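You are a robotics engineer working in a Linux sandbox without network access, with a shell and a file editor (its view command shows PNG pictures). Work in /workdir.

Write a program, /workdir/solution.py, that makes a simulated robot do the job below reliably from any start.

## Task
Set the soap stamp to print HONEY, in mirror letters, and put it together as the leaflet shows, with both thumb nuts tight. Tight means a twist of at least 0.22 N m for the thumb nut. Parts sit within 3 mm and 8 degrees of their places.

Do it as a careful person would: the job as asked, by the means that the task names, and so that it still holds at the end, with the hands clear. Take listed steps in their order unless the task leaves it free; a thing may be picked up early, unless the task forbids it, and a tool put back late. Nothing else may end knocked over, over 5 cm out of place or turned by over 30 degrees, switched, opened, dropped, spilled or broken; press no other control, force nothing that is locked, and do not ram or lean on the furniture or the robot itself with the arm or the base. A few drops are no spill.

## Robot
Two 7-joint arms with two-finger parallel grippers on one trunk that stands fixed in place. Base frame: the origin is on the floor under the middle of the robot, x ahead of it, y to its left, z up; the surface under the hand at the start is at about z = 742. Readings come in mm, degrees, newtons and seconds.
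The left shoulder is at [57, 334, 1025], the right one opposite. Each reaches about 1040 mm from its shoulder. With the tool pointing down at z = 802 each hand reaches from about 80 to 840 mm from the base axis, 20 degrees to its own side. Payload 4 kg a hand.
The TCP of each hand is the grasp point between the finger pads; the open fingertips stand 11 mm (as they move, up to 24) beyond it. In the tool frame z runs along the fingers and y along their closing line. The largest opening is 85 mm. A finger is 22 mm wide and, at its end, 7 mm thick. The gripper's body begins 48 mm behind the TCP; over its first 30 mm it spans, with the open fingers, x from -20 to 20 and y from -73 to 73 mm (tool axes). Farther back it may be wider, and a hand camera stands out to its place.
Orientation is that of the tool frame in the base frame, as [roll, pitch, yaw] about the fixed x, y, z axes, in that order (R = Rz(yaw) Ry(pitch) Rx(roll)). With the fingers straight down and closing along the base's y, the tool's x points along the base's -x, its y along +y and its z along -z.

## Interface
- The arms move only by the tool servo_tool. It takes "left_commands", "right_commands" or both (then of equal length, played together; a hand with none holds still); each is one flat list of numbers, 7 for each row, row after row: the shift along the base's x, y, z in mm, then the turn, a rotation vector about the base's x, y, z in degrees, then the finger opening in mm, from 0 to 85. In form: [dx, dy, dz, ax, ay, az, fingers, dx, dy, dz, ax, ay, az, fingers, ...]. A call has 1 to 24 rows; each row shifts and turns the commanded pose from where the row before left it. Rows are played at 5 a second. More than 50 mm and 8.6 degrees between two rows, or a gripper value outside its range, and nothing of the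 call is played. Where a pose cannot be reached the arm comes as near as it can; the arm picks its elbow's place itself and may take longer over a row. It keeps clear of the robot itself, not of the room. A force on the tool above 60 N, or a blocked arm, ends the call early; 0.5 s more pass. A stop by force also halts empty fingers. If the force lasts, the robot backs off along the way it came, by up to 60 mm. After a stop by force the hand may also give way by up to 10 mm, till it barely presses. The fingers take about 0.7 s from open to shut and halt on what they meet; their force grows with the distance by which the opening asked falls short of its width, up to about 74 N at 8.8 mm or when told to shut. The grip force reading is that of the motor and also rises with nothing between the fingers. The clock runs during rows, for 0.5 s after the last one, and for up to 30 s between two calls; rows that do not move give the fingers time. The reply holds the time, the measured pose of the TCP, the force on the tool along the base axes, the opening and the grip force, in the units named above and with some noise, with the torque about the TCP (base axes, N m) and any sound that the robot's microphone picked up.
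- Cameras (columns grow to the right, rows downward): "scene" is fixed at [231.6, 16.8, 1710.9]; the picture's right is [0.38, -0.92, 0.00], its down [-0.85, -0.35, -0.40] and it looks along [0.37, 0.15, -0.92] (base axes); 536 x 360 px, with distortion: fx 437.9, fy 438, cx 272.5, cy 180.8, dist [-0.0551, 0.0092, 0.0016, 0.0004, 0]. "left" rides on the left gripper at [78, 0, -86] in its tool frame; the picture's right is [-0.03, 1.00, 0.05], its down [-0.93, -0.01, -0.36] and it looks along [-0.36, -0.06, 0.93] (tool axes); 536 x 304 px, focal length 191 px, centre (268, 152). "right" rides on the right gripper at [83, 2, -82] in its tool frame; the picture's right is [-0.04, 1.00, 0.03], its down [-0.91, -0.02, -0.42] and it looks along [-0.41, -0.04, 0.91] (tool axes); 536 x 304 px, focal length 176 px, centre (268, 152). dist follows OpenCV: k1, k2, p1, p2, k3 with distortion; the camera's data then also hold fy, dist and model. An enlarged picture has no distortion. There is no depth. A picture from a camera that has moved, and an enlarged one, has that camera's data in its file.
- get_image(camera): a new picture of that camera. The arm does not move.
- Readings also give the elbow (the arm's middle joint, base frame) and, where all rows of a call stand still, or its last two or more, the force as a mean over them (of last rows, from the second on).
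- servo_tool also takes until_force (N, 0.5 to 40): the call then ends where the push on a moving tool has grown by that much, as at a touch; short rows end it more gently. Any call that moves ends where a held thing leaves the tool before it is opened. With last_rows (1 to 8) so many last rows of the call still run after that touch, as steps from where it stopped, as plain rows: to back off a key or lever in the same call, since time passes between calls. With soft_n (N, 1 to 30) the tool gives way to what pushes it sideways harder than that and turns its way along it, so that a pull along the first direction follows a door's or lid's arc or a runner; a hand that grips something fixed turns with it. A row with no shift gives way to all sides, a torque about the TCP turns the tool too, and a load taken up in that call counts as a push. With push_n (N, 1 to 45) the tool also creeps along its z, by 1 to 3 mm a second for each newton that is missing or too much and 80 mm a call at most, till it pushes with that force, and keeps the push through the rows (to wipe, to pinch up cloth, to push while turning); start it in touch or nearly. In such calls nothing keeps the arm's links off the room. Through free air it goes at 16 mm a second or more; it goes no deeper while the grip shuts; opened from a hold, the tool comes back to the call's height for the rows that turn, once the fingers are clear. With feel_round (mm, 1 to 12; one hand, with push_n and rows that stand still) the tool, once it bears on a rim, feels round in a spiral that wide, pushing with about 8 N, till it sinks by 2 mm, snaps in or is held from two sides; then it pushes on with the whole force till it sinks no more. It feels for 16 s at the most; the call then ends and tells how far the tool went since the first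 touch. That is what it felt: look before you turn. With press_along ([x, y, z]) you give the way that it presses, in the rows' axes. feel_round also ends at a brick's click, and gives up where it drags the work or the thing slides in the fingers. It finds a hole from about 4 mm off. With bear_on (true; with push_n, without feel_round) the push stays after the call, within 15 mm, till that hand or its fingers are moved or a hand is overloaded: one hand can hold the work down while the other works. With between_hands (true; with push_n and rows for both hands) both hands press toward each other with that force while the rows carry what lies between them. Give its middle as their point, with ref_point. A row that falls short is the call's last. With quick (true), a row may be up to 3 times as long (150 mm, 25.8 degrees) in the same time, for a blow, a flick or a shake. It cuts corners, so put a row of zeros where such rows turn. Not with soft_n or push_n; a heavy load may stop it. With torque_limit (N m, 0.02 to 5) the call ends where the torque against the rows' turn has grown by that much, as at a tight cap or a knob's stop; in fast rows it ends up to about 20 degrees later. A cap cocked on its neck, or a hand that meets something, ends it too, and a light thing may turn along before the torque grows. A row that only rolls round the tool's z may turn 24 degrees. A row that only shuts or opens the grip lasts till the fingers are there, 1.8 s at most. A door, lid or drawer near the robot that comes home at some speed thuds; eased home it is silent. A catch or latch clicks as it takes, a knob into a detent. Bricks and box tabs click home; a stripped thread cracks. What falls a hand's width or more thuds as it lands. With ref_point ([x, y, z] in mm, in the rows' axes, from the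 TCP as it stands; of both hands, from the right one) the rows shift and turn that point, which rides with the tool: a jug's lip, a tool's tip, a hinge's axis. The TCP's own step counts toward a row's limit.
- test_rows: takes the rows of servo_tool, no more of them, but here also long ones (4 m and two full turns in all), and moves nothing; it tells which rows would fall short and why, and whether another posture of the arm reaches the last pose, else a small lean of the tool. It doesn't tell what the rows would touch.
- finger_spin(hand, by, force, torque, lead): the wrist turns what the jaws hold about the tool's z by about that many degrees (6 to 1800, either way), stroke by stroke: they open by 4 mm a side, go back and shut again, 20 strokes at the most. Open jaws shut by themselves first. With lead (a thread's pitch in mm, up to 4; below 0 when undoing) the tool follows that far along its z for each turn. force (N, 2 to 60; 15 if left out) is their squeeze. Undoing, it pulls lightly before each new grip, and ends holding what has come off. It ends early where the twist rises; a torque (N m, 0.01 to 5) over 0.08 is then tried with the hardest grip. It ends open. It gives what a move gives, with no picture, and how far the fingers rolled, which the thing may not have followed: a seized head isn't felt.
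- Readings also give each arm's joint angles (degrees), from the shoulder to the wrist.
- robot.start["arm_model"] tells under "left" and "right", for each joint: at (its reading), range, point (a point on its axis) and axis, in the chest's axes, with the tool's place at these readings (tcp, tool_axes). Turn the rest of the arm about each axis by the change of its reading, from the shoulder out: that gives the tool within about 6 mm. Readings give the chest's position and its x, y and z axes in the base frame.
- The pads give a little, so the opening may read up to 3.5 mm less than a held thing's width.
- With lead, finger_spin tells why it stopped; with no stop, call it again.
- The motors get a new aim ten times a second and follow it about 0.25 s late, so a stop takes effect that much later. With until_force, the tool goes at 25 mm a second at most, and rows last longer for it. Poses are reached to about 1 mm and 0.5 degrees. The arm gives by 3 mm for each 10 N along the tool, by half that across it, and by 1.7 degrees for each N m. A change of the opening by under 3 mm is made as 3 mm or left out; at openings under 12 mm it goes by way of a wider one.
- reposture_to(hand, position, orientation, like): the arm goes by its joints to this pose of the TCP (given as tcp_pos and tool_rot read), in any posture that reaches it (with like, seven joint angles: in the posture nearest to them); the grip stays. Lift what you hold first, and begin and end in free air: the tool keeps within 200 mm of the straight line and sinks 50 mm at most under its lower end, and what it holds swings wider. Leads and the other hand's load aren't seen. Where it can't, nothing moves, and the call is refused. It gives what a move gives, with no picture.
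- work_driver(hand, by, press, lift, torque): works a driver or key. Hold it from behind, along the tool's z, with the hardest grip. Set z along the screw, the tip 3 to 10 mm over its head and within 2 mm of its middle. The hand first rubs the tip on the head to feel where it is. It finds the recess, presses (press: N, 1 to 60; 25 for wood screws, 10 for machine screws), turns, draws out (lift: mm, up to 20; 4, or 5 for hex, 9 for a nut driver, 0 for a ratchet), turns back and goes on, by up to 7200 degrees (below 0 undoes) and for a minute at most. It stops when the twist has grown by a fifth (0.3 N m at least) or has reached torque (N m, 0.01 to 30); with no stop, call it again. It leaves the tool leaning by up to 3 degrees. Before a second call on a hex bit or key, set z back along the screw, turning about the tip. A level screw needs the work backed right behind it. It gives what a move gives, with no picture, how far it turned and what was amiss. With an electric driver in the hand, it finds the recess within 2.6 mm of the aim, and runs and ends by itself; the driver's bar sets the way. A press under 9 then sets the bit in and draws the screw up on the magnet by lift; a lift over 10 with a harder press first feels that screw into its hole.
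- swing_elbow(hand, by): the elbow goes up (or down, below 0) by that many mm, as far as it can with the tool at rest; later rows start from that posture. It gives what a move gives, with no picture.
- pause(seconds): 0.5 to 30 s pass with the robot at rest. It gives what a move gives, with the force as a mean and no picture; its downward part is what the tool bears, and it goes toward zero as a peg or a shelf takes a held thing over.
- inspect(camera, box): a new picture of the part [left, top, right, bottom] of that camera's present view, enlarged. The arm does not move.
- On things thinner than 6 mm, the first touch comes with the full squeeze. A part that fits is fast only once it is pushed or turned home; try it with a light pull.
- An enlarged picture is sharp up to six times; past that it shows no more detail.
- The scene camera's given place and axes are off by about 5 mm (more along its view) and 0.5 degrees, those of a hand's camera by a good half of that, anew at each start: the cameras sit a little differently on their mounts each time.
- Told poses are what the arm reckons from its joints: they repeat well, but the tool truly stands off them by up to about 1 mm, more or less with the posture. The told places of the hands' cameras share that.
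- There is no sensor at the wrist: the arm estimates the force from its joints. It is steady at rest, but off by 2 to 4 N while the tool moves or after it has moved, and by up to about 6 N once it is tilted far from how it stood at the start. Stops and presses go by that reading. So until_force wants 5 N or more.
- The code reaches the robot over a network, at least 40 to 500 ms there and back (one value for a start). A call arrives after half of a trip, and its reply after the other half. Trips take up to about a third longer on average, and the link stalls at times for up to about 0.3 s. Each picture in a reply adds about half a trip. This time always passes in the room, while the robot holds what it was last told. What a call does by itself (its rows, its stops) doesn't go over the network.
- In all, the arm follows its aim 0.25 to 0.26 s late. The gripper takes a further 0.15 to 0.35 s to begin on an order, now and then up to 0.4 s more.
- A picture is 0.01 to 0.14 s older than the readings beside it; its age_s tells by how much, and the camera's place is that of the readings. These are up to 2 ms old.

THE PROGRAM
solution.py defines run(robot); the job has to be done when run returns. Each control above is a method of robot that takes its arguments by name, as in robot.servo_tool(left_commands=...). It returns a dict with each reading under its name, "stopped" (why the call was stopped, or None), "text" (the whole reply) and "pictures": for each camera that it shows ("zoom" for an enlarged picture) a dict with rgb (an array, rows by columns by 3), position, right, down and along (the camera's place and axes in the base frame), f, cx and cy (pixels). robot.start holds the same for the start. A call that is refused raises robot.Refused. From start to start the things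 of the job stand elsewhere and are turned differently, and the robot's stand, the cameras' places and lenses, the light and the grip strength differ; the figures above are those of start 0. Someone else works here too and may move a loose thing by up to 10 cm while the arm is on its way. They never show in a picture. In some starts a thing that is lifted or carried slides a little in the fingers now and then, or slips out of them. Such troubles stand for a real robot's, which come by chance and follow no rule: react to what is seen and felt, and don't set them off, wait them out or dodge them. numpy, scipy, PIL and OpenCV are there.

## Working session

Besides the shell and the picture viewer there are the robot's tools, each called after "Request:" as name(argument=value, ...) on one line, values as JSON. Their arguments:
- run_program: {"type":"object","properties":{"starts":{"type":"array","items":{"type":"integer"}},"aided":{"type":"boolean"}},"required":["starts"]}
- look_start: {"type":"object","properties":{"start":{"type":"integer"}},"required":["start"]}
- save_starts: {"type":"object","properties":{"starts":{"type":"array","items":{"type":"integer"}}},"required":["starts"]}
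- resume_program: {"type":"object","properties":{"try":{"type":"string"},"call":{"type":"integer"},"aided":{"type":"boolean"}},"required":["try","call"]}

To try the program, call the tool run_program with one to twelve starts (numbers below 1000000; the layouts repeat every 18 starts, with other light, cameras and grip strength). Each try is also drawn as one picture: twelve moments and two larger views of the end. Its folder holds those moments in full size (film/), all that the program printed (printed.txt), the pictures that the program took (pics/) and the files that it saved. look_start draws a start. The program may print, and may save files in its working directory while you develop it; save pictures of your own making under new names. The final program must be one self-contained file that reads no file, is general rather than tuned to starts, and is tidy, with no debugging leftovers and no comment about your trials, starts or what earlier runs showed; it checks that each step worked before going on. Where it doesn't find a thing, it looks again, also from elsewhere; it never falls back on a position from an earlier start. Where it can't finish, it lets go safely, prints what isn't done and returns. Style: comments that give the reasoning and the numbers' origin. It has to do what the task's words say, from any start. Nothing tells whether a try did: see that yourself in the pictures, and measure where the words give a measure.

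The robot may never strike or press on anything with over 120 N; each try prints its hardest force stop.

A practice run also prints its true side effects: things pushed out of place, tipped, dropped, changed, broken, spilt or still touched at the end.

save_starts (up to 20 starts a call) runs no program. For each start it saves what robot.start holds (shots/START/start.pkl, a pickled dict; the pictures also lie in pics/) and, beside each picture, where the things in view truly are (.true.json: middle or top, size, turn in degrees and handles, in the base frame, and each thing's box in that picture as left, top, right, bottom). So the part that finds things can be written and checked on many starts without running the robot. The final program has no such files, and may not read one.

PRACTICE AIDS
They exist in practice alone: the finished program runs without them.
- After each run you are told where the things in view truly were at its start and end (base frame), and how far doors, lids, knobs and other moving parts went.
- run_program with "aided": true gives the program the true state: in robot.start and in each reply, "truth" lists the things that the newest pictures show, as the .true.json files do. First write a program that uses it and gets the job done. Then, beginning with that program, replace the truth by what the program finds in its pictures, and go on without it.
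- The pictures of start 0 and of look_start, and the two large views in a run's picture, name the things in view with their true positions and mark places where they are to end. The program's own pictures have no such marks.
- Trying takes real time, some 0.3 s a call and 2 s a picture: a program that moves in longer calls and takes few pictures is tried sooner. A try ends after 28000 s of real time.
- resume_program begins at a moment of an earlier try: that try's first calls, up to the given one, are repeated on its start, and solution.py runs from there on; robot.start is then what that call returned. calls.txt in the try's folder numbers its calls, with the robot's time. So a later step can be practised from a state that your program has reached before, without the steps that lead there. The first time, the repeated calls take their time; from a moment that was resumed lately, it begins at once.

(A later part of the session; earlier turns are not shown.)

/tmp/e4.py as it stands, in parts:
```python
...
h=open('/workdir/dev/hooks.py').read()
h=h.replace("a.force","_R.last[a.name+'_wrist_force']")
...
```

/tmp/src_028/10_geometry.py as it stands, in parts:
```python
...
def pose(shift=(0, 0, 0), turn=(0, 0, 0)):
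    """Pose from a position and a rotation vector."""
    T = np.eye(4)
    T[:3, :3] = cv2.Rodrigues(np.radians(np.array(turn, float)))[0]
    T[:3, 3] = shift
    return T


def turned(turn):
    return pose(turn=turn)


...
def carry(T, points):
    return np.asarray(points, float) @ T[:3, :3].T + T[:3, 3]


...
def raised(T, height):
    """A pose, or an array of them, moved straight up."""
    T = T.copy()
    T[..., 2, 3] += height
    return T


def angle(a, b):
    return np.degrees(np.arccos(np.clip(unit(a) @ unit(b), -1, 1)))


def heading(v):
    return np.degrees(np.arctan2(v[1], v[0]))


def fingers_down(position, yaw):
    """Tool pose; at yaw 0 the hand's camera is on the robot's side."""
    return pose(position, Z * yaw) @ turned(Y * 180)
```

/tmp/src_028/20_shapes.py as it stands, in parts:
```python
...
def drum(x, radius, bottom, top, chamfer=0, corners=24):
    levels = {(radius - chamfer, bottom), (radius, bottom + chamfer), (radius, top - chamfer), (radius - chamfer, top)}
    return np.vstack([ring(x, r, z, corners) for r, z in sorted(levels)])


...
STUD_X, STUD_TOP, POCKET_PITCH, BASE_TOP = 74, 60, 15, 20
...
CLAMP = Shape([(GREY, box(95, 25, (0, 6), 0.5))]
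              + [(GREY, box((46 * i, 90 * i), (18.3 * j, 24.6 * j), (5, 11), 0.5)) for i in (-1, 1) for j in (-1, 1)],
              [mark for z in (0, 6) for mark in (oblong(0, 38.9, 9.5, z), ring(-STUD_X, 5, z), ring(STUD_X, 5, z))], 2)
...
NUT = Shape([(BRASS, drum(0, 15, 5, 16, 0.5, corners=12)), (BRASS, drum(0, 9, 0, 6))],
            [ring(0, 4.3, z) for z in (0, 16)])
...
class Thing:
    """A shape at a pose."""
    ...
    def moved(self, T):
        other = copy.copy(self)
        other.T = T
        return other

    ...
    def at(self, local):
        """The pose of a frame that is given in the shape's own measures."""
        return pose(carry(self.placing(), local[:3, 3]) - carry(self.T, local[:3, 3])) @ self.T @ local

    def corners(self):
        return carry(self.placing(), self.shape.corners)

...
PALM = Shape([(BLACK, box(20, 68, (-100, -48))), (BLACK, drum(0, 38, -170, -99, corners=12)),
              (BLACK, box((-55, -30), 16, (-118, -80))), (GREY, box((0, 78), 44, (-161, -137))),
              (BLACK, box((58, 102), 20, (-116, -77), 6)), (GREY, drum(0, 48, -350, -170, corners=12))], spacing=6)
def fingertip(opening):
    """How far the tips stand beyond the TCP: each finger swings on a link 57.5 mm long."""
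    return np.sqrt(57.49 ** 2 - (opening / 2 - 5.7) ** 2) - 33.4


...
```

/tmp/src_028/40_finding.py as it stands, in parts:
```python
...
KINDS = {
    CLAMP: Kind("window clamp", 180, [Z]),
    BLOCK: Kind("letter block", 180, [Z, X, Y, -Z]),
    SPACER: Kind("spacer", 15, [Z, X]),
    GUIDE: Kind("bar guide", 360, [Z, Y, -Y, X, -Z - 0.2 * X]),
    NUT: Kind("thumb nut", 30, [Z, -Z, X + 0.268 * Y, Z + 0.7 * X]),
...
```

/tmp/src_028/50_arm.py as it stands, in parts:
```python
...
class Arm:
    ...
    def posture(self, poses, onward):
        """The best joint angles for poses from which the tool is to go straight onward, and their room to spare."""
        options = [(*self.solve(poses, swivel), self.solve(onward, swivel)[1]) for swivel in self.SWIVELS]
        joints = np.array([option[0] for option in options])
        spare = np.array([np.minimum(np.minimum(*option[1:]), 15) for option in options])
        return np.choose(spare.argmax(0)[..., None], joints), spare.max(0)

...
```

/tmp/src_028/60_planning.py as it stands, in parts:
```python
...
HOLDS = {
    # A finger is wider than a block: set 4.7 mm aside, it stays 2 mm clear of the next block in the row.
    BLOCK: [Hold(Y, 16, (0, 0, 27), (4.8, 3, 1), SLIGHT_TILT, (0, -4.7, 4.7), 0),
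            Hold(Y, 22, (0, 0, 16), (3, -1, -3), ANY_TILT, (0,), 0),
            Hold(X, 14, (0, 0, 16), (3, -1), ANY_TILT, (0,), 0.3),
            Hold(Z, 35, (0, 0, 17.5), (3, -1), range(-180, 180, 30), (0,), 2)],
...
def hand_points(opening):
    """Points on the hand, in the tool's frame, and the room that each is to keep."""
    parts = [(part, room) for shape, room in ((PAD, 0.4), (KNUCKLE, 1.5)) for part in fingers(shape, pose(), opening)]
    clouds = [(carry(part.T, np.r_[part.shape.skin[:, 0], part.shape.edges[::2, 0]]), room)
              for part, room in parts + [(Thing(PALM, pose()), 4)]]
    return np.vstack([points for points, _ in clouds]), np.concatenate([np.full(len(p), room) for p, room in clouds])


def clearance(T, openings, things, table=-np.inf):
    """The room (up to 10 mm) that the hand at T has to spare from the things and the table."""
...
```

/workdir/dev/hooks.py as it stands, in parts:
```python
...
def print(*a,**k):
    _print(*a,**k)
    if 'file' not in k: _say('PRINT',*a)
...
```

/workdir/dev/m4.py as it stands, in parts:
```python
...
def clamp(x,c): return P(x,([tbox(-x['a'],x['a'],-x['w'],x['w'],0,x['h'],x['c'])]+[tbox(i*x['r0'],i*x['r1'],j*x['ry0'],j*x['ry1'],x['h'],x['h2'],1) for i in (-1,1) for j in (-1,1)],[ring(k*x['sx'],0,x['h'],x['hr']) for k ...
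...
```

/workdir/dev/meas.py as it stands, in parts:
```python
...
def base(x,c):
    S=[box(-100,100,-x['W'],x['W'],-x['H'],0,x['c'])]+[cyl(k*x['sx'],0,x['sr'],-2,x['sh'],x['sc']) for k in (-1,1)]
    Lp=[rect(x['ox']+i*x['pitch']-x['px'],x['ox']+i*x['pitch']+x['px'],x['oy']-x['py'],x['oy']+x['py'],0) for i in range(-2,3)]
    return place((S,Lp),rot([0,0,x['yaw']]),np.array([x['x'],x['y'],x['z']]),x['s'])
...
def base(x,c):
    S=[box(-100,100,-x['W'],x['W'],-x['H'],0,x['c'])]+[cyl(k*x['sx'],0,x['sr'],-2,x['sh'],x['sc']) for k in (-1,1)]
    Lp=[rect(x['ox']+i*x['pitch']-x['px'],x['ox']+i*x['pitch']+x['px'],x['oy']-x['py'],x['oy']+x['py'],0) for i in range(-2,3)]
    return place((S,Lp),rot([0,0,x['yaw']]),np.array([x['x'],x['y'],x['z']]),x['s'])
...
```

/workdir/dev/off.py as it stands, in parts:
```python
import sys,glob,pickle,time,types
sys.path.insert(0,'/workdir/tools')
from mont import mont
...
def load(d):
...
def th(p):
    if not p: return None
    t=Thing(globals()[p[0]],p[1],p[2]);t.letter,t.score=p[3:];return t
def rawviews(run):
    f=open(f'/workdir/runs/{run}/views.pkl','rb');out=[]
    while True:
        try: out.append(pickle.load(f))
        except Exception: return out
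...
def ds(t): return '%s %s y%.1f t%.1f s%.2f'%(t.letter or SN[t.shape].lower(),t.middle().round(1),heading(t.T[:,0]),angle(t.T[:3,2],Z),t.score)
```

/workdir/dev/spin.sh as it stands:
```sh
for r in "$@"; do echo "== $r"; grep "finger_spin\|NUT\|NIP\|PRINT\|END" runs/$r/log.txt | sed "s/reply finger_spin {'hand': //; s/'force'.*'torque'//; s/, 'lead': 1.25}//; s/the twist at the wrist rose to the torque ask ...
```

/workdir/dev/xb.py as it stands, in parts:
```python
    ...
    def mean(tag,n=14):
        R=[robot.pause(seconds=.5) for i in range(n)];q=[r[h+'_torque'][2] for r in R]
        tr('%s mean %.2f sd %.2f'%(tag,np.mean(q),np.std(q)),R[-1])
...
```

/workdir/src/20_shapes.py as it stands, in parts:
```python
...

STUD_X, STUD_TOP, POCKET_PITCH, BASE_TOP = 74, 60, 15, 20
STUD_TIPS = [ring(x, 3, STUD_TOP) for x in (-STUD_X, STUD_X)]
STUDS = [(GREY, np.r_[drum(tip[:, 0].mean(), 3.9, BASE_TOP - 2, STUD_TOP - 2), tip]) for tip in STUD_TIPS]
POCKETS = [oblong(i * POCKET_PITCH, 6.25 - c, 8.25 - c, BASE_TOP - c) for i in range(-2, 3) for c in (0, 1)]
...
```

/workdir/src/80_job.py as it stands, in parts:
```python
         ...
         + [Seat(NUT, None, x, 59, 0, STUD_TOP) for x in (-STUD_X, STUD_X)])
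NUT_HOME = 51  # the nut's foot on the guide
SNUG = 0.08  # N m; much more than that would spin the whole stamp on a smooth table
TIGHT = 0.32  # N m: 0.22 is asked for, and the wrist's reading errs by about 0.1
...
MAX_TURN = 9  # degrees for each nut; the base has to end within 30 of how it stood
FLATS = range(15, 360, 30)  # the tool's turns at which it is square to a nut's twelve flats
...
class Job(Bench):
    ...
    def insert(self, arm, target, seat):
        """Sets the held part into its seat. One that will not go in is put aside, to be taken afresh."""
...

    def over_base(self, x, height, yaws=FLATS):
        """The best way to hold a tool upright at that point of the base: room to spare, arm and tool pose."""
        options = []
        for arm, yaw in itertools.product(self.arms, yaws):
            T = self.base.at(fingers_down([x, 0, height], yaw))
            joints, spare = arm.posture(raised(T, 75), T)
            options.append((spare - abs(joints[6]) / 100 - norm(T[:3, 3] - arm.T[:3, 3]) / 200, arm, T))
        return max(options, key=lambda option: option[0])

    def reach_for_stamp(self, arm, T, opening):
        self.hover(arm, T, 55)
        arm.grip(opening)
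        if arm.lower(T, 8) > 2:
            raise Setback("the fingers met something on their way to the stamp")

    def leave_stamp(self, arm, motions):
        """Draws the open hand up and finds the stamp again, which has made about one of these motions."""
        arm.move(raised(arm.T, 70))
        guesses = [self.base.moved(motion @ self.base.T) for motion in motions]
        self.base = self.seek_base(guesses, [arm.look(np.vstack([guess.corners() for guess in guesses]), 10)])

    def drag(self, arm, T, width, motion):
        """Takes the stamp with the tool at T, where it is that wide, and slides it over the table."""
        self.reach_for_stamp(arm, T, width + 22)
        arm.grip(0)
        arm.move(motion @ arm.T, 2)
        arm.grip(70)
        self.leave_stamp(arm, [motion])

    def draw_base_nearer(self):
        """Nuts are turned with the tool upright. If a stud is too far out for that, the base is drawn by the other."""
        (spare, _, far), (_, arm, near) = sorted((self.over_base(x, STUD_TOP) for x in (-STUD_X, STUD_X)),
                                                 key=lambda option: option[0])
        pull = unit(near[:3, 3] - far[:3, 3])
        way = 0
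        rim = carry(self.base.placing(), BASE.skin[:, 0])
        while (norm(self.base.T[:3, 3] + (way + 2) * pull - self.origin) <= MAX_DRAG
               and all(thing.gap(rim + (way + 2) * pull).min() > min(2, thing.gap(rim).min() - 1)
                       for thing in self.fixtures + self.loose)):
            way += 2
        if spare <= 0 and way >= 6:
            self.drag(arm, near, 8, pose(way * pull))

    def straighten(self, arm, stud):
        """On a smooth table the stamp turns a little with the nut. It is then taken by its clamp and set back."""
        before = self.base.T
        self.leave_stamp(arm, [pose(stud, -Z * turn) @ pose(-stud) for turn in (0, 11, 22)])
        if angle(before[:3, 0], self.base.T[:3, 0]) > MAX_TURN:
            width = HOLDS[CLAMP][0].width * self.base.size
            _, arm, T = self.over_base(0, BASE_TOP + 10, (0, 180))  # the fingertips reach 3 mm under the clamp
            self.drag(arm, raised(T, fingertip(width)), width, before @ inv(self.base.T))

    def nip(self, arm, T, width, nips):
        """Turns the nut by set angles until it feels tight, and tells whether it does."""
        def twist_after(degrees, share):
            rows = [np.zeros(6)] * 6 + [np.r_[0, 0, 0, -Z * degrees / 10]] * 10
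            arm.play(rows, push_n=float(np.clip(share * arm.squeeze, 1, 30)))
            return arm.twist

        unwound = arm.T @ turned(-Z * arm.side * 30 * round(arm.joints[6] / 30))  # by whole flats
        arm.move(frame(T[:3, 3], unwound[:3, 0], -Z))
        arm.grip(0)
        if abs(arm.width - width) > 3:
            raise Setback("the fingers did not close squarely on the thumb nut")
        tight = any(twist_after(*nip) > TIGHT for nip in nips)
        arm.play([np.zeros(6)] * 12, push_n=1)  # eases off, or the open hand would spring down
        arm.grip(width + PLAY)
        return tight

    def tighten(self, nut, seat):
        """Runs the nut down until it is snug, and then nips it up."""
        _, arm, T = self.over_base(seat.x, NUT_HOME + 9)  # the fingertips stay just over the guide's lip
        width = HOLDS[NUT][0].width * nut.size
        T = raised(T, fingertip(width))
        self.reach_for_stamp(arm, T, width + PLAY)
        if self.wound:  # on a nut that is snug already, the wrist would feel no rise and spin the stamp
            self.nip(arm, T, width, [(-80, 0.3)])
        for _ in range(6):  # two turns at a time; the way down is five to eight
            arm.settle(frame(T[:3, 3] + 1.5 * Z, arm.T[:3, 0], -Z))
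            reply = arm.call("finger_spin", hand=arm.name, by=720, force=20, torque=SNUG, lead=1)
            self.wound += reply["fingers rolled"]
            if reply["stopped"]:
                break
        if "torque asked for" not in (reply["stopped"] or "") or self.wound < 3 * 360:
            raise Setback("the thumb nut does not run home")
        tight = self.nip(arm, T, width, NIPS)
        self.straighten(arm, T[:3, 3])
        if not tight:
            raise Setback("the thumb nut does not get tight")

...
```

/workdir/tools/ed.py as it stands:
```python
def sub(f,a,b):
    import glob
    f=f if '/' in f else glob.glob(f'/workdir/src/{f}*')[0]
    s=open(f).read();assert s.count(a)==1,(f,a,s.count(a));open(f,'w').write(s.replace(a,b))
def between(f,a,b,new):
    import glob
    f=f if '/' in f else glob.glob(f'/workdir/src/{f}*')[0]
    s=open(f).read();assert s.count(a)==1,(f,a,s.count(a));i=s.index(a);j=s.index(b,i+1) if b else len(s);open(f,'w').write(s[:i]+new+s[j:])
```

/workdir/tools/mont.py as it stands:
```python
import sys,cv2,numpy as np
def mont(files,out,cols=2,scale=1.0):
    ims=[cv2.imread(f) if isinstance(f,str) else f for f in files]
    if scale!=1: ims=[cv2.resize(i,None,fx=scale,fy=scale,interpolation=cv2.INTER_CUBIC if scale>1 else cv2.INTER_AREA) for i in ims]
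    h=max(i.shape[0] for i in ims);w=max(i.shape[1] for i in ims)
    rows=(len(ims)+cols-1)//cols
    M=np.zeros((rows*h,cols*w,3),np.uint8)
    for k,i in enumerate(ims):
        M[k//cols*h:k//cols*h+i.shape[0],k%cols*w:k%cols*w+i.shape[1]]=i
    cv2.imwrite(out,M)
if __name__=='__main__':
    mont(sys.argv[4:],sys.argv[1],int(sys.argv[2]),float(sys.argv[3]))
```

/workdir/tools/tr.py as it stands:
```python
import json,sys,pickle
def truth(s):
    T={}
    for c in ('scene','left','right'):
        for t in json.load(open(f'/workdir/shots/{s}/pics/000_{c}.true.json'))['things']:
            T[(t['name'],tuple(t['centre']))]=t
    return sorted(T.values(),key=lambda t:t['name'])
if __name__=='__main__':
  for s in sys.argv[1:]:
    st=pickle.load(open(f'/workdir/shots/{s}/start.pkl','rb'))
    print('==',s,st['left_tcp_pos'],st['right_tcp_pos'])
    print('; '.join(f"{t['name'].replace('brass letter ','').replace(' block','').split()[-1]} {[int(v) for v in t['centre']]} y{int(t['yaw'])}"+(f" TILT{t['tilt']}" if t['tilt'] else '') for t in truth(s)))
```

```bash
cd /workdir && rm -rf runs/*/pics; for r in 21 46 47 48 49 50; do echo == $r; grep -A3 "finger_spin.*torque asked" runs/029_start$r/log.txt > /dev/null; awk '/finger_spin/{f=1} f&&/finger_spin|NIP|SEEK|NUT|PRINT|END/' runs/029_start$r/log.txt | grep -v ": 720.0" | sed "s/reply finger_spin {'hand': //; s/'force'.*'torque'//; s/the twist at the wrist rose to the torque asked for/TORQ/; s/fingers rolled//; s/  */ /g" | cut -c1-150; done
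```

```text
== 21
[1046 1416 v133] 'right', 'by': 720, : 0.08, 'lead': 1} TORQ | : 93.0 | strokes: 3
[1049 1424 v133] NIP [ 3.7 0.4 -0.2 0.3 -0.3 -26.8] w 26.9 26.9 F [-0.6, -1.0, 12.2] Tz 0.12 grip 59.7
[1050 1427 v133] NIP [ 0. 0.8 -0.1 0.1 -0.2 -5. ] w 26.9 26.9 F [-2.1, -2.6, 14.1] Tz 0.5 grip 59.7
[1051 1430 v133] NIP [-2. -1.2 0.2 -0. 0.4 -0.3] w 26.9 26.9 F [0.5, -3.9, 4.5] Tz -0.05 grip 59.8
[1060 1435 v134] SEEK d [ -0.6 -15. -13. ] 3.42 max 37.2
[1073 1459 v135] SEEK d [ 1.1 14.6 12.7] 3.46 max 36.3
[1073 1459 v135] NUT 2253.0
[1094 1491 v139] SEEK d [ 0.3 -0.3 -0.2] 1.73 max 0.8
[1130 1737 v142] 'right', 'by': 720, : 0.08, 'lead': 1} TORQ | : 94.0 | strokes: 3
[1133 1746 v142] NIP [ 2.8 0.9 0. 0.4 -0.6 -26.4] w 26.9 26.9 F [-2.6, -3.5, 9.9] Tz 0.28 grip 59.5
[1134 1749 v142] NIP [ 0.6 -1. -0.4 0.3 -0.3 -5.3] w 26.9 26.9 F [-2.8, -0.4, 13.4] Tz 0.33 grip 60.3
[1135 1752 v142] NIP [-2.2 -0.4 0. -0.1 0.3 -0.2] w 26.9 26.9 F [0.7, -0.9, 2.9] Tz 0.03 grip 60.2
[1141 1758 v143] SEEK d [ 5.8 20.5 -18. ] 2.17 max 51.9
[1154 1783 v144] SEEK d [ -6.8 -22.5 18. ] 3.47 max 54.1
[1154 1783 v144] NUT 2254.0
[1156 1790 v144] PRINT The stamp is set to HONEY and both nuts are tight.
[1156 1790 v144] END real 2152 cpu 144 mem 509
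== 46
[2178 2751 v259] 'left', 'by': 720, : 0.08, 'lead': 1} TORQ | : 70.0 | strokes: 3
[2181 2761 v259] NIP [ 0.4 -0.3 -0.5 -0.4 0. -26. ] w 28.8 29.2 F [-5.9, 1.3, 13.3] Tz 0.6 grip 67.0
[2182 2764 v259] NIP [ 0. -0.1 0. 0. 0.1 -0.8] w 29.2 29.2 F [1.1, -0.4, 0.4] Tz 0.42 grip 67.7
[2189 2769 v260] SEEK d [ 0.2 0.1 -0. ] 3.38 max 0.2
[2189 2769 v260] NUT 2230.0
[2214 2809 v264] SEEK d [-1.3 0.2 -0.2] 4.12 max 1.5
[2255 3054 v267] 'right', 'by': 720, : 0.08, 'lead': 1} TORQ | : 71.0 | strokes: 3
[2258 3064 v267] NIP [ 0.7 -0.2 -0.5 -0. -0.5 -25.9] w 29.2 29.5 F [-1.8, -3.3, 12.9] Tz 0.67 grip 67.8
[2259 3067 v267] NIP [ 0. -0.1 0. 0.1 0.1 -0.7] w 29.5 29.5 F [3.6, 1.0, 0.7] Tz 0.34 grip 67.8
[2268 3072 v268] SEEK d [0. 0. 0.] 3.46 max 0.0
[2268 3072 v268] NUT 2231.0
[2269 3082 v268] PRINT The stamp is set to HONEY and both nuts are tight.
[2269 3082 v268] END real 2990 cpu 291 mem 537
== 47
[1038 1425 v138] 'left', 'by': 720, : 0.08, 'lead': 1} TORQ | : 296.0 | strokes: 4
[1041 1434 v138] NIP [ 0.1 0.3 -0.2 -0.2 0.1 -26.1] w 27.1 27.1 F [-3.7, 2.1, 9.5] Tz 0.7 grip 56.9
[1042 1437 v138] NIP [ 0. 0. -0.1 -0.1 0.1 -0.6] w 27.1 27.1 F [-1.9, 1.5, 0.0] Tz 0.5 grip 56.8
[1049 1441 v139] SEEK d [-1. -0.5 0.2] 3.42 max 1.4
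[1049 1441 v139] NUT 2456.0
[1137 1609 v155] SEEK d [ 1. 0.3 -0.1] 3.70 max 1.3
[1174 1865 v158] 'left', 'by': 720, : 0.08, 'lead': 1} TORQ | : 293.0 | strokes: 4
[1177 1875 v158] NIP [ -0.6 -0.3 -0.5 -0.2 0.1 -25.6] w 26.9 27.1 F [-3.4, -1.0, 13.3] Tz 0.49 grip 56.5
[1178 1878 v158] NIP [-0.1 0.5 -0.2 -0.1 0.3 -1.1] w 27.1 27.1 F [1.4, -0.7, -0.4] Tz 0.25 grip 56.7
[1185 1883 v159] SEEK d [ 0. -1. -1.] 3.37 max 2.7
[1185 1883 v159] NUT 2453.0
[1186 1891 v159] PRINT The stamp is set to HONEY and both nuts are tight.
[1186 1891 v159] END real 2019 cpu 127 mem 443
== 48
[1079 1787 v144] 'left', 'by': 720, : 0.08, 'lead': 1} TORQ | : 415.0 | strokes: 5
[1082 1795 v144] NIP [ 0.1 0.1 -0.3 -0.2 -0.3 -25.6] w 30.4 30.4 F [-7.1, -0.1, 15.5] Tz 0.82 grip 79.0
[1083 1798 v144] NIP [ 0.1 0. -0.1 0.1 0.3 -1.1] w 30.4 30.4 F [1.1, -0.9, -0.3] Tz 0.37 grip 78.9
[1090 1804 v145] SEEK d [ 0. -0.3 0. ] 4.27 max 0.3
[1090 1804 v145] NUT 2575.0
[1118 1848 v149] SEEK d [-0. -0.2 0. ] 4.30 max 0.3
[1161 2144 v152] 'left', 'by': 720, : 0.08, 'lead': 1} TORQ | : 413.0 | strokes: 5
[1163 2150 v152] NIP [ 0.1 0.2 -0.6 -0.3 -0.1 -25.5] w 30.4 30.4 F [-7.9, 3.1, 16.9] Tz 0.57 grip 78.3
[1164 2153 v152] NIP [-0.7 -0.1 -0.1 0.2 0.1 -1.2] w 30.4 30.4 F [0.3, 3.0, -0.7] Tz 0.61 grip 78.2
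[1171 2158 v153] SEEK d [ 0. 0. -1.] 1.40 max 2.0
[1171 2158 v153] NUT 2573.0
[1172 2168 v153] PRINT The stamp is set to HONEY and both nuts are tight.
[1172 2168 v153] END real 2305 cpu 117 mem 661
== 49
[1624 1870 v195] 'right', 'by': 720, : 0.08, 'lead': 1} TORQ | : 389.0 | strokes: 5
[1627 1877 v195] NIP [ 0.2 0.2 -0.2 -0.2 -0.2 -25.6] w 29.7 29.7 F [-5.4, 0.2, 16.4] Tz 0.77 grip 71.1
[1628 1880 v195] NIP [ 0. -0.3 0. 0.1 0.2 -1. ] w 29.7 29.7 F [0.4, 1.7, 0.8] Tz 0.39 grip 70.8
[1633 1885 v196] SEEK d [0. 0. 0.] 2.78 max 0.0
[1633 1885 v196] NUT 1829.0
[1657 1915 v200] SEEK d [ 0. 0.2 -0.1] 4.27 max 0.4
[1692 2116 v203] 'right', 'by': 720, : 0.08, 'lead': 1} TORQ | : 383.0 | strokes: 5
[1695 2123 v203] NIP [ 0.5 -0.1 -0.3 -0.1 -0. -26. ] w 29.7 29.7 F [-5.2, -0.2, 15.9] Tz 0.51 grip 71.1
[1696 2126 v203] NIP [ 0. 0. -0.1 0.1 0.2 -0.6] w 29.7 29.9 F [-0.4, 1.3, 1.4] Tz 0.1 grip 70.3
[1705 2131 v204] SEEK d [0. 0. 0.] 3.69 max 0.0
[1705 2131 v204] NUT 1823.0
[1706 2139 v204] PRINT The stamp is set to HONEY and both nuts are tight.
[1706 2139 v204] END real 2225 cpu 229 mem 516
== 50
[809 1161 v112] 'right', 'by': 720, : 0.08, 'lead': 1} TORQ | : 629.0 | strokes: 6
[812 1170 v112] NIP [ -0.2 0.2 -0.2 0.4 -0.3 -26.1] w 28.5 28.9 F [-0.5, -4.3, 12.4] Tz 0.76 grip 63.2
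[813 1173 v112] NIP [ 0. 0. 0. -0. 0.1 -0.6] w 28.9 28.9 F [3.7, -0.7, -0.1] Tz 0.42 grip 62.4
[822 1177 v113] SEEK d [-0.1 -0.1 -0.1] 3.20 max 0.2
[822 1177 v113] NUT 2069.0
[879 1268 v123] SEEK d [0.9 0.2 0.1] 1.73 max 1.1
[914 1492 v126] 'left', 'by': 720, : 0.08, 'lead': 1} TORQ | : 620.0 | strokes: 6
[917 1500 v126] NIP [ 0. -0.1 -0.3 -0. -0.3 -26.2] w 28.5 28.5 F [-4.8, 4.0, 10.6] Tz 0.61 grip 63.1
[918 1503 v126] NIP [ 0.1 0. 0. 0. 0.1 -0.7] w 28.5 28.9 F [-1.9, 0.4, -0.6] Tz 0.43 grip 62.8
[925 1507 v127] SEEK d [-0. -0. 1.] 2.86 max 1.9
[925 1507 v127] NUT 2060.0
[926 1517 v127] PRINT The stamp is set to HONEY and both nuts are tight.
[926 1517 v127] END real 1719 cpu 98 mem 455
```

```bash
cd /workdir && grep -n "REFUSED\|PRINT\|WAY\|PLAN" runs/029_start46/log.txt | head -24 | cut -c1-420
```

```text
20:[208 177 v21] PLAN left block [761.4 332.1 749.3] y131.2 t90.0 s0.60 -> block [450.   0. 750.] y0.0 t90.0 s0.60 w22.0 tilt 0/0 tip [-3.  0. 16.] 
27:[244 263 v27] PLAN left block [450.2  -0.1 750. ] y27.7 t90.0 s0.56 -> block [450.    0.  760.5] y30.0 t0.0 s0.56 w22.0 tilt 30/60 tip [ 0.9  0.  16.5] final
29:[251 274 v29] PLAN left block [537.6 316.5 753.6] y-103.8 t90.0 s0.54 -> block [384.  52. 754.] y180.0 t90.0 s0.54 w14.0 tilt 0/0 tip [ 0. -3. 16.] 
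33:[267 300 v32] PRINT Looking again: the letter block has slipped out of the fingers.
54:[449 437 v48] PLAN left block [537.5 316.  754.1] y-103.6 t90.0 s0.43 -> block [532. -20. 754.] y-150.0 t90.0 s0.43 w14.0 tilt 0/0 tip [ 0. -3. 16.] 
59:[482 509 v54] PLAN right block [532.4 -20.1 754. ] y-150.1 t90.0 s0.66 -> block [532.  -20.  760.5] y-150.0 t0.0 s0.66 w14.0 tilt 30/60 tip [ 0.  -2.6 14.5] final
61:[490 528 v56] PLAN left Y [530.2 -18.6 754. ] y29.6 t90.0 s0.67 -> Y [699.8  95.6 772.9] y-177.8 t0.0 s0.00 w14.0 tilt 45/45 tip [ 0.   2.1 13.9] final
64:[507 565 v59] REFUSED reposture_to {'hand': 'left', 'position': [699.1246032652487, 110.84232244768461, 868.9491104183819], 'orientation': [-179.99999999999997, -44.66912219333386, -87.76256701993593], 'like': [-7.398590023509254, 59.27946483700763, -17.428811727465074, 61.68023691897929, -34.144370514387376, 61.781606941195605, 103.38703283013047]} it found no way there; nothing moved
65:[507 565 v59] REFUSED reposture_to {'hand': 'left', 'position': [524.4390036217947, 171.10805976821987, 902.56161471399], 'orientation': [173.28365917327224, -7.963176700034146, -57.74324888041568], 'like': [0.05070498824537317, 33.0, -19.164405863732537, 92.0, 0.0, 55.0, 42.043516415065234]} it found no way there; nothing moved
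66:[507 565 v59] REFUSED reposture_to {'hand': 'left', 'position': [448.64058851165294, 200.21521466497458, 1035.6026529075004], 'orientation': [176.90787743037362, -3.8525955048918945, -60.51310302231977], 'like': [0.05070498824537317, 15.0, -19.164405863732537, 92.0, 0.0, 73.0, 42.043516415065234]} it found no way there; nothing moved
67:[507 565 v59] PRINT Looking again: the left arm finds no way to where it is needed.
90:[708 733 v78] PLAN left Y [532.1 -20.1 752.8] y29.3 t90.0 s0.69 -> Y [699.8  95.7 772.9] y-177.6 t0.0 s0.00 w14.0 tilt 45/45 tip [ 0.  -0.7 16.7] final
93:[724 776 v81] REFUSED reposture_to {'hand': 'left', 'position': [698.9084143102932, 112.08861443822869, 872.4338908508815], 'orientation': [180.0, -45.41098609823877, -87.59857740226704], 'like': [-7.810988512112121, 59.10721149565233, -17.45892252748986, 61.95529245683145, -34.95693156299478, 62.00762897170926, 103.94901348450735]} it found no way there; nothing moved
94:[724 776 v81] REFUSED reposture_to {'hand': 'left', 'position': [525.5225437519059, 174.644962844058, 902.1354241512561], 'orientation': [173.36506326073098, -7.829978606085214, -57.34055680767623], 'like': [-0.10549425605606055, 33.0, -18.87946126374493, 92.0, 0.0, 55.0, 42.02450674225368]} it found no way there; nothing moved
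95:[724 776 v81] REFUSED reposture_to {'hand': 'left', 'position': [449.606901400001, 203.12938402999856, 1035.4372337459313], 'orientation': [176.94321243074853, -3.7875047110569255, -60.06508237723102], 'like': [-0.10549425605606055, 15.0, -18.87946126374493, 92.0, 0.0, 73.0, 42.02450674225368]} it found no way there; nothing moved
96:[724 776 v81] PRINT Looking again: the left arm finds no way to where it is needed.
98:[725 780 v81] PRINT Looking again: the letter block Y has slipped out of the fingers.
119:[906 919 v97] PLAN right block [388.  -28.9 753.2] y-150.7 t90.0 s0.52 -> block [528.  -32.  760.5] y-150.0 t0.0 s0.52 w14.0 tilt 30/60 tip [ 0.  -2.6 14.5] final
121:[913 953 v99] PLAN right Y [387.2 -28.4 753.2] y28.6 t90.0 s0.72 -> Y [528.  -32.  760.5] y-150.0 t0.0 s0.72 w14.0 tilt 30/60 tip [ 0.   2.6 14.5] 
127:[948 1012 v105] PLAN left Y [527.8 -31.5 760.5] y-150.4 t0.0 s0.60 -> Y [699.8  95.5 772.9] y-177.6 t0.0 s0.00 w16.0 tilt 0/0 tip [ 0.   0.  22.2] final
138:[987 1073 v112] PLAN left E [765.8 174.7 759. ] y108.0 t0.0 s0.67 -> E [684.7  95.  772.9] y-177.7 t0.0 s0.00 w16.0 tilt 15/15 tip [ 3.8  0.  22.9] final
151:[1027 1136 v119] PLAN right N [449.7   0.1 748.6] y-88.2 t90.0 s0.44 -> N [669.7  94.3 772.9] y-177.7 t0.0 s0.00 w22.0 tilt 45/45 tip [ 2.1  0.  18.2] final
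162:[1067 1201 v126] PLAN left O [758.3 273.7 759.9] y146.3 t0.0 s0.69 -> O [653.6  94.2 772.9] y-177.8 t0.0 s0.00 w16.0 tilt 0/0 tip [ 4.7  0.  22.2] final
173:[1107 1262 v133] PLAN left H [752.3 234.2 759.7] y130.4 t0.0 s0.69 -> H [639.6  93.1 772.9] y-177.7 t0.0 s0.00 w16.0 tilt 0/0 tip [ 4.7  0.  22.2] final
```

```bash
cd /workdir && for r in 021_start21 023_start31 024_start38 025_start31 026_start31 019_start25; do echo == $r; head -c 3500 runs/$r/printed.txt | cut -c1-190; done; grep NIP runs/022_start21/log.txt runs/027_start39/log.txt | cut -c1-190
```

```text
== 021_start21
== 023_start31
start p [0. 0. 0.] yaw 39.4 w 44.5 F [-0.4, 0.7, 2.5] Tz 0.09 | nut 54.0 base -176.0 the twist at the wrist rose to the torque asked for []
grip p [-0.1 -0.1  0. ] yaw 39.4 w 29.6 F [-0.7, 0.6, 2.7] Tz 0.13 | nut 54.0 base -176.0  []
nip 30/12/25 p [ 5.2  2.2 -0.3] yaw 10.2 w 29.6 F [-2.7, -0.8, 25.1] Tz 0.16 | nut 25.0 base 175.0  []
nip 8/4/25 p [ 5.2  1.9 -0.4] yaw 2.3 w 29.6 F [-0.2, -0.5, 25.0] Tz 0.6 | nut 17.0 base 170.0  []
nip 8/4/35 p [ 7.8  3.2 -0.5] yaw -5.8 w 29.6 F [-4.0, -0.4, 35.9] Tz 0.29 | nut 10.0 base 163.0  []
nip 16/1/35 p [ 8.6  3.8 -0.7] yaw -22.0 w 29.6 F [-1.7, 1.1, 36.5] Tz 0.03 | nut -6.0 base 148.0  []
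open p [ 9.2  4.1 -1.7] yaw -22.1 w 38.8 F [1.1, 0.5, 1.8] Tz 0.07 | nut -6.0 base 148.0  []
up p [ 0.2  0.2 18.2] yaw -22.6 w 38.8 F [-0.4, 2.1, 2.9] Tz 0.01 | nut -7.0 base 147.0  []
== 024_start38
start p [0. 0. 0.] yaw -78.6 w 40.0 F [0.1, -0.3, -0.4] Tz 0.11 | nut 87.0 base 17.0 the twist at the wrist rose to the torque asked for []
grip p [0.  0.  0.1] yaw -78.6 w 27.1 F [0.2, -0.1, -0.5] Tz 0.11 | nut 87.0 base 17.0  []
nip 10/3/35 p [ 0.9 -0.5 -0.2] yaw -88.3 w 27.1 F [-11.9, 9.4, 35.4] Tz 0.13 | nut 77.0 base 17.0  []
nip 5/2/35 p [ 1.6 -1.  -0.3] yaw -93.1 w 27.1 F [-9.8, 8.3, 34.9] Tz 0.34 | nut 72.0 base 17.0  []
nip 5/2/35 p [ 2.  -1.4 -0.4] yaw -97.9 w 27.1 F [-8.9, 6.8, 34.6] Tz 0.58 | nut 68.0 base 16.0  []
nip 5/2/35 p [ 2.  -1.3 -0.4] yaw -102.6 w 27.1 F [-9.9, 5.0, 33.7] Tz 0.64 | nut 63.0 base 16.0  []
nip 5/2/35 p [ 2.2 -1.4 -0.5] yaw -107.5 w 27.1 F [-8.1, 7.0, 32.9] Tz 0.49 | nut 59.0 base 16.0  []
nip 5/2/35 p [ 2.6 -2.  -0.8] yaw -112.4 w 27.1 F [-9.7, 6.1, 36.1] Tz 0.62 | nut 54.0 base 16.0  []
nip 5/2/35 p [ 3.3 -2.1 -0.8] yaw -117.3 w 27.6 F [-7.7, 4.4, 34.4] Tz 0.69 | nut 50.0 base 15.0  []
nip 6/2/35 p [ 4.3 -2.6 -0.9] yaw -123.0 w 27.6 F [-6.0, 2.1, 33.1] Tz 0.72 | nut 45.0 base 13.0  []
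open p [ 4.3 -2.2 -1. ] yaw -123.1 w 37.9 F [-0.2, 1.6, -0.2] Tz 0.11 | nut 45.0 base 13.0  []
up p [ 0.4  0.2 22.7] yaw -124.6 w 37.9 F [0.2, 0.9, 0.2] Tz -0.01 | nut 45.0 base 13.0  []
== 025_start31
start p [0. 0. 0.] yaw 39.4 w 44.5 F [-0.4, 0.7, 2.5] Tz 0.09 | nut 54.0 base -176.0 the twist at the wrist rose to the torque asked for []
grip p [-0.1 -0.1  0. ] yaw 39.4 w 29.6 F [-0.7, 0.6, 2.7] Tz 0.13 | nut 54.0 base -176.0  []
nip 16/8/0 p [-0.3 -0.5 -0.1] yaw 23.9 w 29.6 F [0.8, -0.3, 2.1] Tz 0.1 | nut 39.0 base -177.0  []
nip 8/4/0 p [-0.4 -0.3 -0.1] yaw 15.8 w 29.6 F [-0.1, -1.7, 3.1] Tz 0.31 | nut 31.0 base 178.0  []
nip 10/5/10 p [ 1.   0.6 -0.4] yaw 6.1 w 29.6 F [-0.4, -2.2, 9.1] Tz 0.41 | nut 21.0 base 171.0  []
nip 10/5/20 p [ 4.   2.3 -0.4] yaw -3.9 w 29.6 F [-0.8, 1.5, 19.9] Tz 0.5 | nut 11.0 base 162.0  []
nip 10/5/30 p [ 6.5  2.7 -0.4] yaw -13.5 w 29.6 F [-0.8, 0.6, 31.8] Tz 0.35 | nut 2.0 base 155.0  []
nip 10/5/45 p [10.   4.1 -0.7] yaw -23.5 w 29.6 F [-1.2, 0.5, 43.2] Tz 0.37 | nut -8.0 base 146.0  []
nip 6/3/45 p [10.6  4.6 -1.1] yaw -29.3 w 29.6 F [0.5, 1.9, 3.2] Tz -0.19 | nut -13.0 base 141.0 stopped in row 8 (right hand): the arm was blocked; the comm []
open p [11.3  4.1 -2.1] yaw -29.2 w 38.8 F [-0.6, 2.2, 2.3] Tz 0.03 | nut -13.0 base 141.0  []
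up p [11.1  3.7 49. ] yaw -29.2 w 38.8 F [-0.4, 1.5, 0.5] Tz -0.2 | nut -13.0 base 141.0  []
== 026_start31
start p [0. 0. 0.] yaw 39.4 w 44.5 F [-0.4, 0.7, 2.5] Tz 0.09 | nut 54.0 base -176.0 the twist at the wrist rose to the torque asked for []
grip p [-0.1 -0.1  0. ] yaw 39.4 w 29.6 F [-0.7, 0.6, 2.7] Tz 0.13 | nut 54.0 base -176.0  []
nip 26/10/25 p [ 3.9  1.3 -0.2] yaw 14.2 w 29.6 F [-1.8, -1.0, 20.6] Tz 0.33 | nut 29.0 base 179.0  []
nip 5/10/25 p [ 5.4  1.5 -0.3] yaw 9.1 w 29.6 F [-1.1, -0.3, 25.4] Tz 0.65 | nut 24.0 base 176.0  []
ease p [ 0.3  0.  -0.5] yaw 8.4 w 29.6 F [3.8, 0.6, 0.1] Tz -0.03 | nut 24.0 base 176.0  []
open p [0.1 0.1 1.5] yaw 8.4 w 38.8 F [2.0, 0.8, 1.6] Tz -0.08 | nut 24.0 base 176.0  []
up p [0.2 0.2 3.4] yaw 8.4 w 38.4 F [1.7, 0.5, 2.0] Tz -0.13 | nut 24.0 base 176.0  []
up p [-0.7 -0.1 52.7] yaw 8.4 w 38.8 F [-1.8, 2.4, 3.3] Tz -0.09 | nut 24.0 base 176.0  []
== 019_start25
runs/022_start21/log.txt:[853 1232 v114]   NIP [  4.    3.3  -0.2   0.2  -0.9 -25.6] w 26.9 26.9 F [-1.1 -2.  23.1] Tz 0.59 grip 59.8
runs/022_start21/log.txt:[1147 1725 v144]   NIP [  5.5   2.5   0.2   0.8  -1.2 -25.2] w 26.9 26.9 F [-3.9 -2.  24.7] Tz 0.45 grip 59.9
runs/027_start39/log.txt:[1478 1882 v179]   NIP [  0.4  -0.1  -0.4   0.    0.  -26.1] w 26.8 26.8 F [-5.9, -6.0, 22.9] Tz 0.39 grip 71.8
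runs/027_start39/log.txt:[1479 1885 v179]   NIP [ 0.1  0.   0.   0.1  0.1 -0.7] w 26.8 26.8 F [2.3, -0.9, 1.8] Tz 0.11 grip 71.4
runs/027_start39/log.txt:[1621 2324 v198]   NIP [  0.5   0.1  -0.6   0.1  -0.5 -26.4] w 26.8 26.8 F [-8.1, -6.2, 24.3] Tz 0.47 grip 72.0
runs/027_start39/log.txt:[1622 2328 v198]   NIP [ 0.2 -0.1  0.   0.1  0.4 -0.5] w 26.8 26.8 F [1.5, -1.1, 1.2] Tz 0.24 grip 71.8
```

```bash
cd /workdir && cp -r src /tmp/src_029 && mkdir -p keep && cat src/*.py > keep/solution_029.py && python - <<'E'
import sys
sys.path.insert(0,'/workdir/tools')
from ed import *
between('80','    def over_base(self','    def reach_for_stamp(self','''    def over_base(self, arms, x, height, yaws=FLATS):
        """The best way to hold a tool upright at that point of the base: room to spare, arm and tool pose."""
        options = []
        for arm, yaw in itertools.product(arms, yaws):
            T = self.base.at(fingers_down([x, 0, height], yaw))
            joints, spare = arm.posture(raised(T, 75), T)
            options.append((spare - abs(joints[6]) / 100 - norm(T[:3, 3] - arm.T[:3, 3]) / 200, arm, T))
        return max(options, key=lambda option: option[0])

''')
sub('80','''        (spare, _, far), (_, arm, near) = sorted((self.over_base(x, STUD_TOP) for x in (-STUD_X, STUD_X)),
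                                                 key=lambda option: option[0])
''','''        studs = [self.over_base(self.arms, x, STUD_TOP) for x in (-STUD_X, STUD_X)]
        (spare, _, far), (_, arm, near) = sorted(studs, key=lambda option: option[0])
''')
between('80','    def straighten(self','    def nip(self','''    def turns_along(self, arm, stud):
        """Whether the stamp has turned with the nut, as on a smooth table. If so, it is set back by its clamp."""
        before = self.base.T
        self.leave_stamp(arm, [pose(stud, -Z * turn) @ pose(-stud) for turn in (0, 11, 22)])
        if angle(before[:3, 0], self.base.T[:3, 0]) < MAX_TURN:
            return False
        width = HOLDS[CLAMP][0].width * self.base.size
        _, arm, T = self.over_base(self.arms, 0, BASE_TOP + 10, (0, 180))  # the fingertips reach 3 mm under the clamp
        self.drag(arm, raised(T, fingertip(width)), width, before @ inv(self.base.T))
        return True

    def steady(self, x):
        """Has one hand hold the stud at x, or its nut, leaning clear of the other stud. Returns the free arm."""
        last, options = self.mounted[-1], []
        width = (HOLDS[NUT][0].width if last.shape is NUT else STUD_WIDTH) * self.base.size
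        for helper, arm in (self.arms, self.arms[::-1]):
            spare, _, T = self.over_base([arm], -x, NUT_GRIP)
            sweep = [Thing(PALM, raised(T, 23) @ turned(Z * yaw)) for yaw in FLATS]
            for yaw, tilt in itertools.product(FLATS + heading(last.T[:, 0]), (-30, 30)):
                hold = self.base.at(fingers_down([x, 0, STUD_TOP], yaw)) @ turned(Y * tilt) @ pose(-19.5 * Z)
                room = min(spare, helper.posture(raised(hold, 75), hold)[1], clearance(hold, [width + 22], sweep),
                           clearance(hold, [width + 22], self.fixtures + self.loose))
                apart = helper.side * (carry(hold, -helper.links[2] * Z) - T[:3, 3])[1]
                options.append((min(room, 5) + apart / 30, helper, hold, arm, room, apart))
        return max(options, key=lambda option: option[0])

''')
sub('80','''NUT_HOME = 51  # the nut's foot on the guide
''','''NUT_GRIP = 60  # the fingertips' height on a nut: just over the guide's lip
''')
sub('20','STUD_X, STUD_TOP, POCKET_PITCH, BASE_TOP = 74, 60, 15, 20','STUD_X, STUD_TOP, STUD_WIDTH, POCKET_PITCH, BASE_TOP = 74, 60, 7.8, 15, 20')
sub('20','drum(tip[:, 0].mean(), 3.9, BASE_TOP','drum(tip[:, 0].mean(), STUD_WIDTH / 2, BASE_TOP')
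E
cat > dev/b2.py <<'E'
exec(open('/workdir/dev/off.py').read())
seen=set()
for d in sorted(glob.glob('/workdir/runs/0[12]*_start*'),reverse=True):
    run=d.split('/')[-1];s=int(run.split('start')[1])
    if s%18 in seen: continue
    try: c=rawviews(run)[-1]
    except Exception: continue
    if c['mounted']<11: continue
    seen.add(s%18)
    j=Job(types.SimpleNamespace(start=pickle.load(open(f'/workdir/shots/{s}/start.pkl','rb'))))
    T=[th(p) for p in c['things']];j.table=c['table'];j.base=T[0];M=[t.moved(inv(j.base.T)@t.T) for t in T[1:12]]
    j.fixtures=[t for t in T[12:] if t.shape not in KINDS];j.loose=[t for t in T[12:] if t.shape in KINDS]
    j.arms[0].wall=j.fixtures[0].corners()[:,1].max()+240
    o='%2d %s base %s'%(s%18,run,ds(j.base)[5:-11])
    j.loose=[t for t in j.loose if t.shape is not NUT]
    for m,x in ((10,74),(11,-74)):
        j.mounted=M[:m];sc,h,hold,arm,room,apart=j.steady(x)
        T=j.over_base([arm],-x,83)[2];P=carry(inv(T)@hold,hand_points(30)[0]);P=P[(P[:,2]<-70)&(P[:,2]>-165)]
        o+=' | %s room %.0f apart %.0f r %.0f'%(h.name,room,apart,norm(P[:,:2],axis=1).min())
    print(o,flush=True)
E
python dev/b2.py | sort -n
```

```text
 0 020_start36 base [566.6 136.1 772.6] y-101.3 | right room 10 apart 312 r 151 | left room 10 apart 312 r 151
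 1 020_start37 base [629.8   1.6 781.5] y-155.8 | right room 0 apart 227 r 112 | left room 9 apart 227 r 111
 2 022_start38 base [552.    1.5 760. ] y-162.6 | right room 9 apart 189 r 131 | left room 10 apart 187 r 131
 3 029_start21 base [629.9   9.3 768.2] y-19.8 | right room -7 apart 210 r 94 | left room 2 apart 196 r 130
 4 028_start40 base [575.1 112.  776.6] y-33.8 | right room 10 apart 240 r 134 | left room 7 apart 240 r 135
 5 028_start41 base [650.8 107.2 771.5] y-150.3 | right room 10 apart 229 r 133 | left room 10 apart 228 r 133
 6 028_start42 base [624.5  66.6 773.4] y-51.4 | right room 10 apart 276 r 137 | left room 10 apart 276 r 137
 7 027_start43 base [583.  107.9 774.4] y-168.5 | right room 6 apart 195 r 108 | left room 7 apart 195 r 109
 8 027_start44 base [618.2 146.9 769.5] y-31.3 | right room 5 apart 232 r 132 | right room 10 apart -34 r 131
 9 028_start45 base [580.8  56.1 774.1] y-174.3 | right room 8 apart 178 r 110 | left room 6 apart 178 r 108
10 029_start46 base [631.9  96.8 773.1] y-174.3 | right room 10 apart 142 r 140 | left room 1 apart 177 r 103
11 029_start47 base [589.4 105.4 772.6] y-129.2 | right room 10 apart 271 r 130 | left room 10 apart 271 r 130
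12 029_start48 base [668.6 131.2 771.7] y-96.5 | right room 10 apart 317 r 155 | left room -3 apart 317 r 155
13 029_start49 base [ 634.4 -138.2  771.8] y-176.5 | left room 4 apart 147 r 106 | right room 3 apart 147 r 105
14 029_start50 base [602.4  92.4 775. ] y-7.8 | right room 0 apart 183 r 102 | right room 10 apart 90 r 133
15 016_start51 base [540.8  79.1 777.8] y-30.6 | right room 10 apart 233 r 137 | left room 10 apart 237 r 112
16 012_start16 base [586.1  59.2 771.7] y-157.3 | right room 10 apart 206 r 133 | left room 10 apart 206 r 133
17 022_start35 base [686.6 215.  763.6] y-41.0 | right room 7 apart 249 r 109 | right room 7 apart -13 r 110
```

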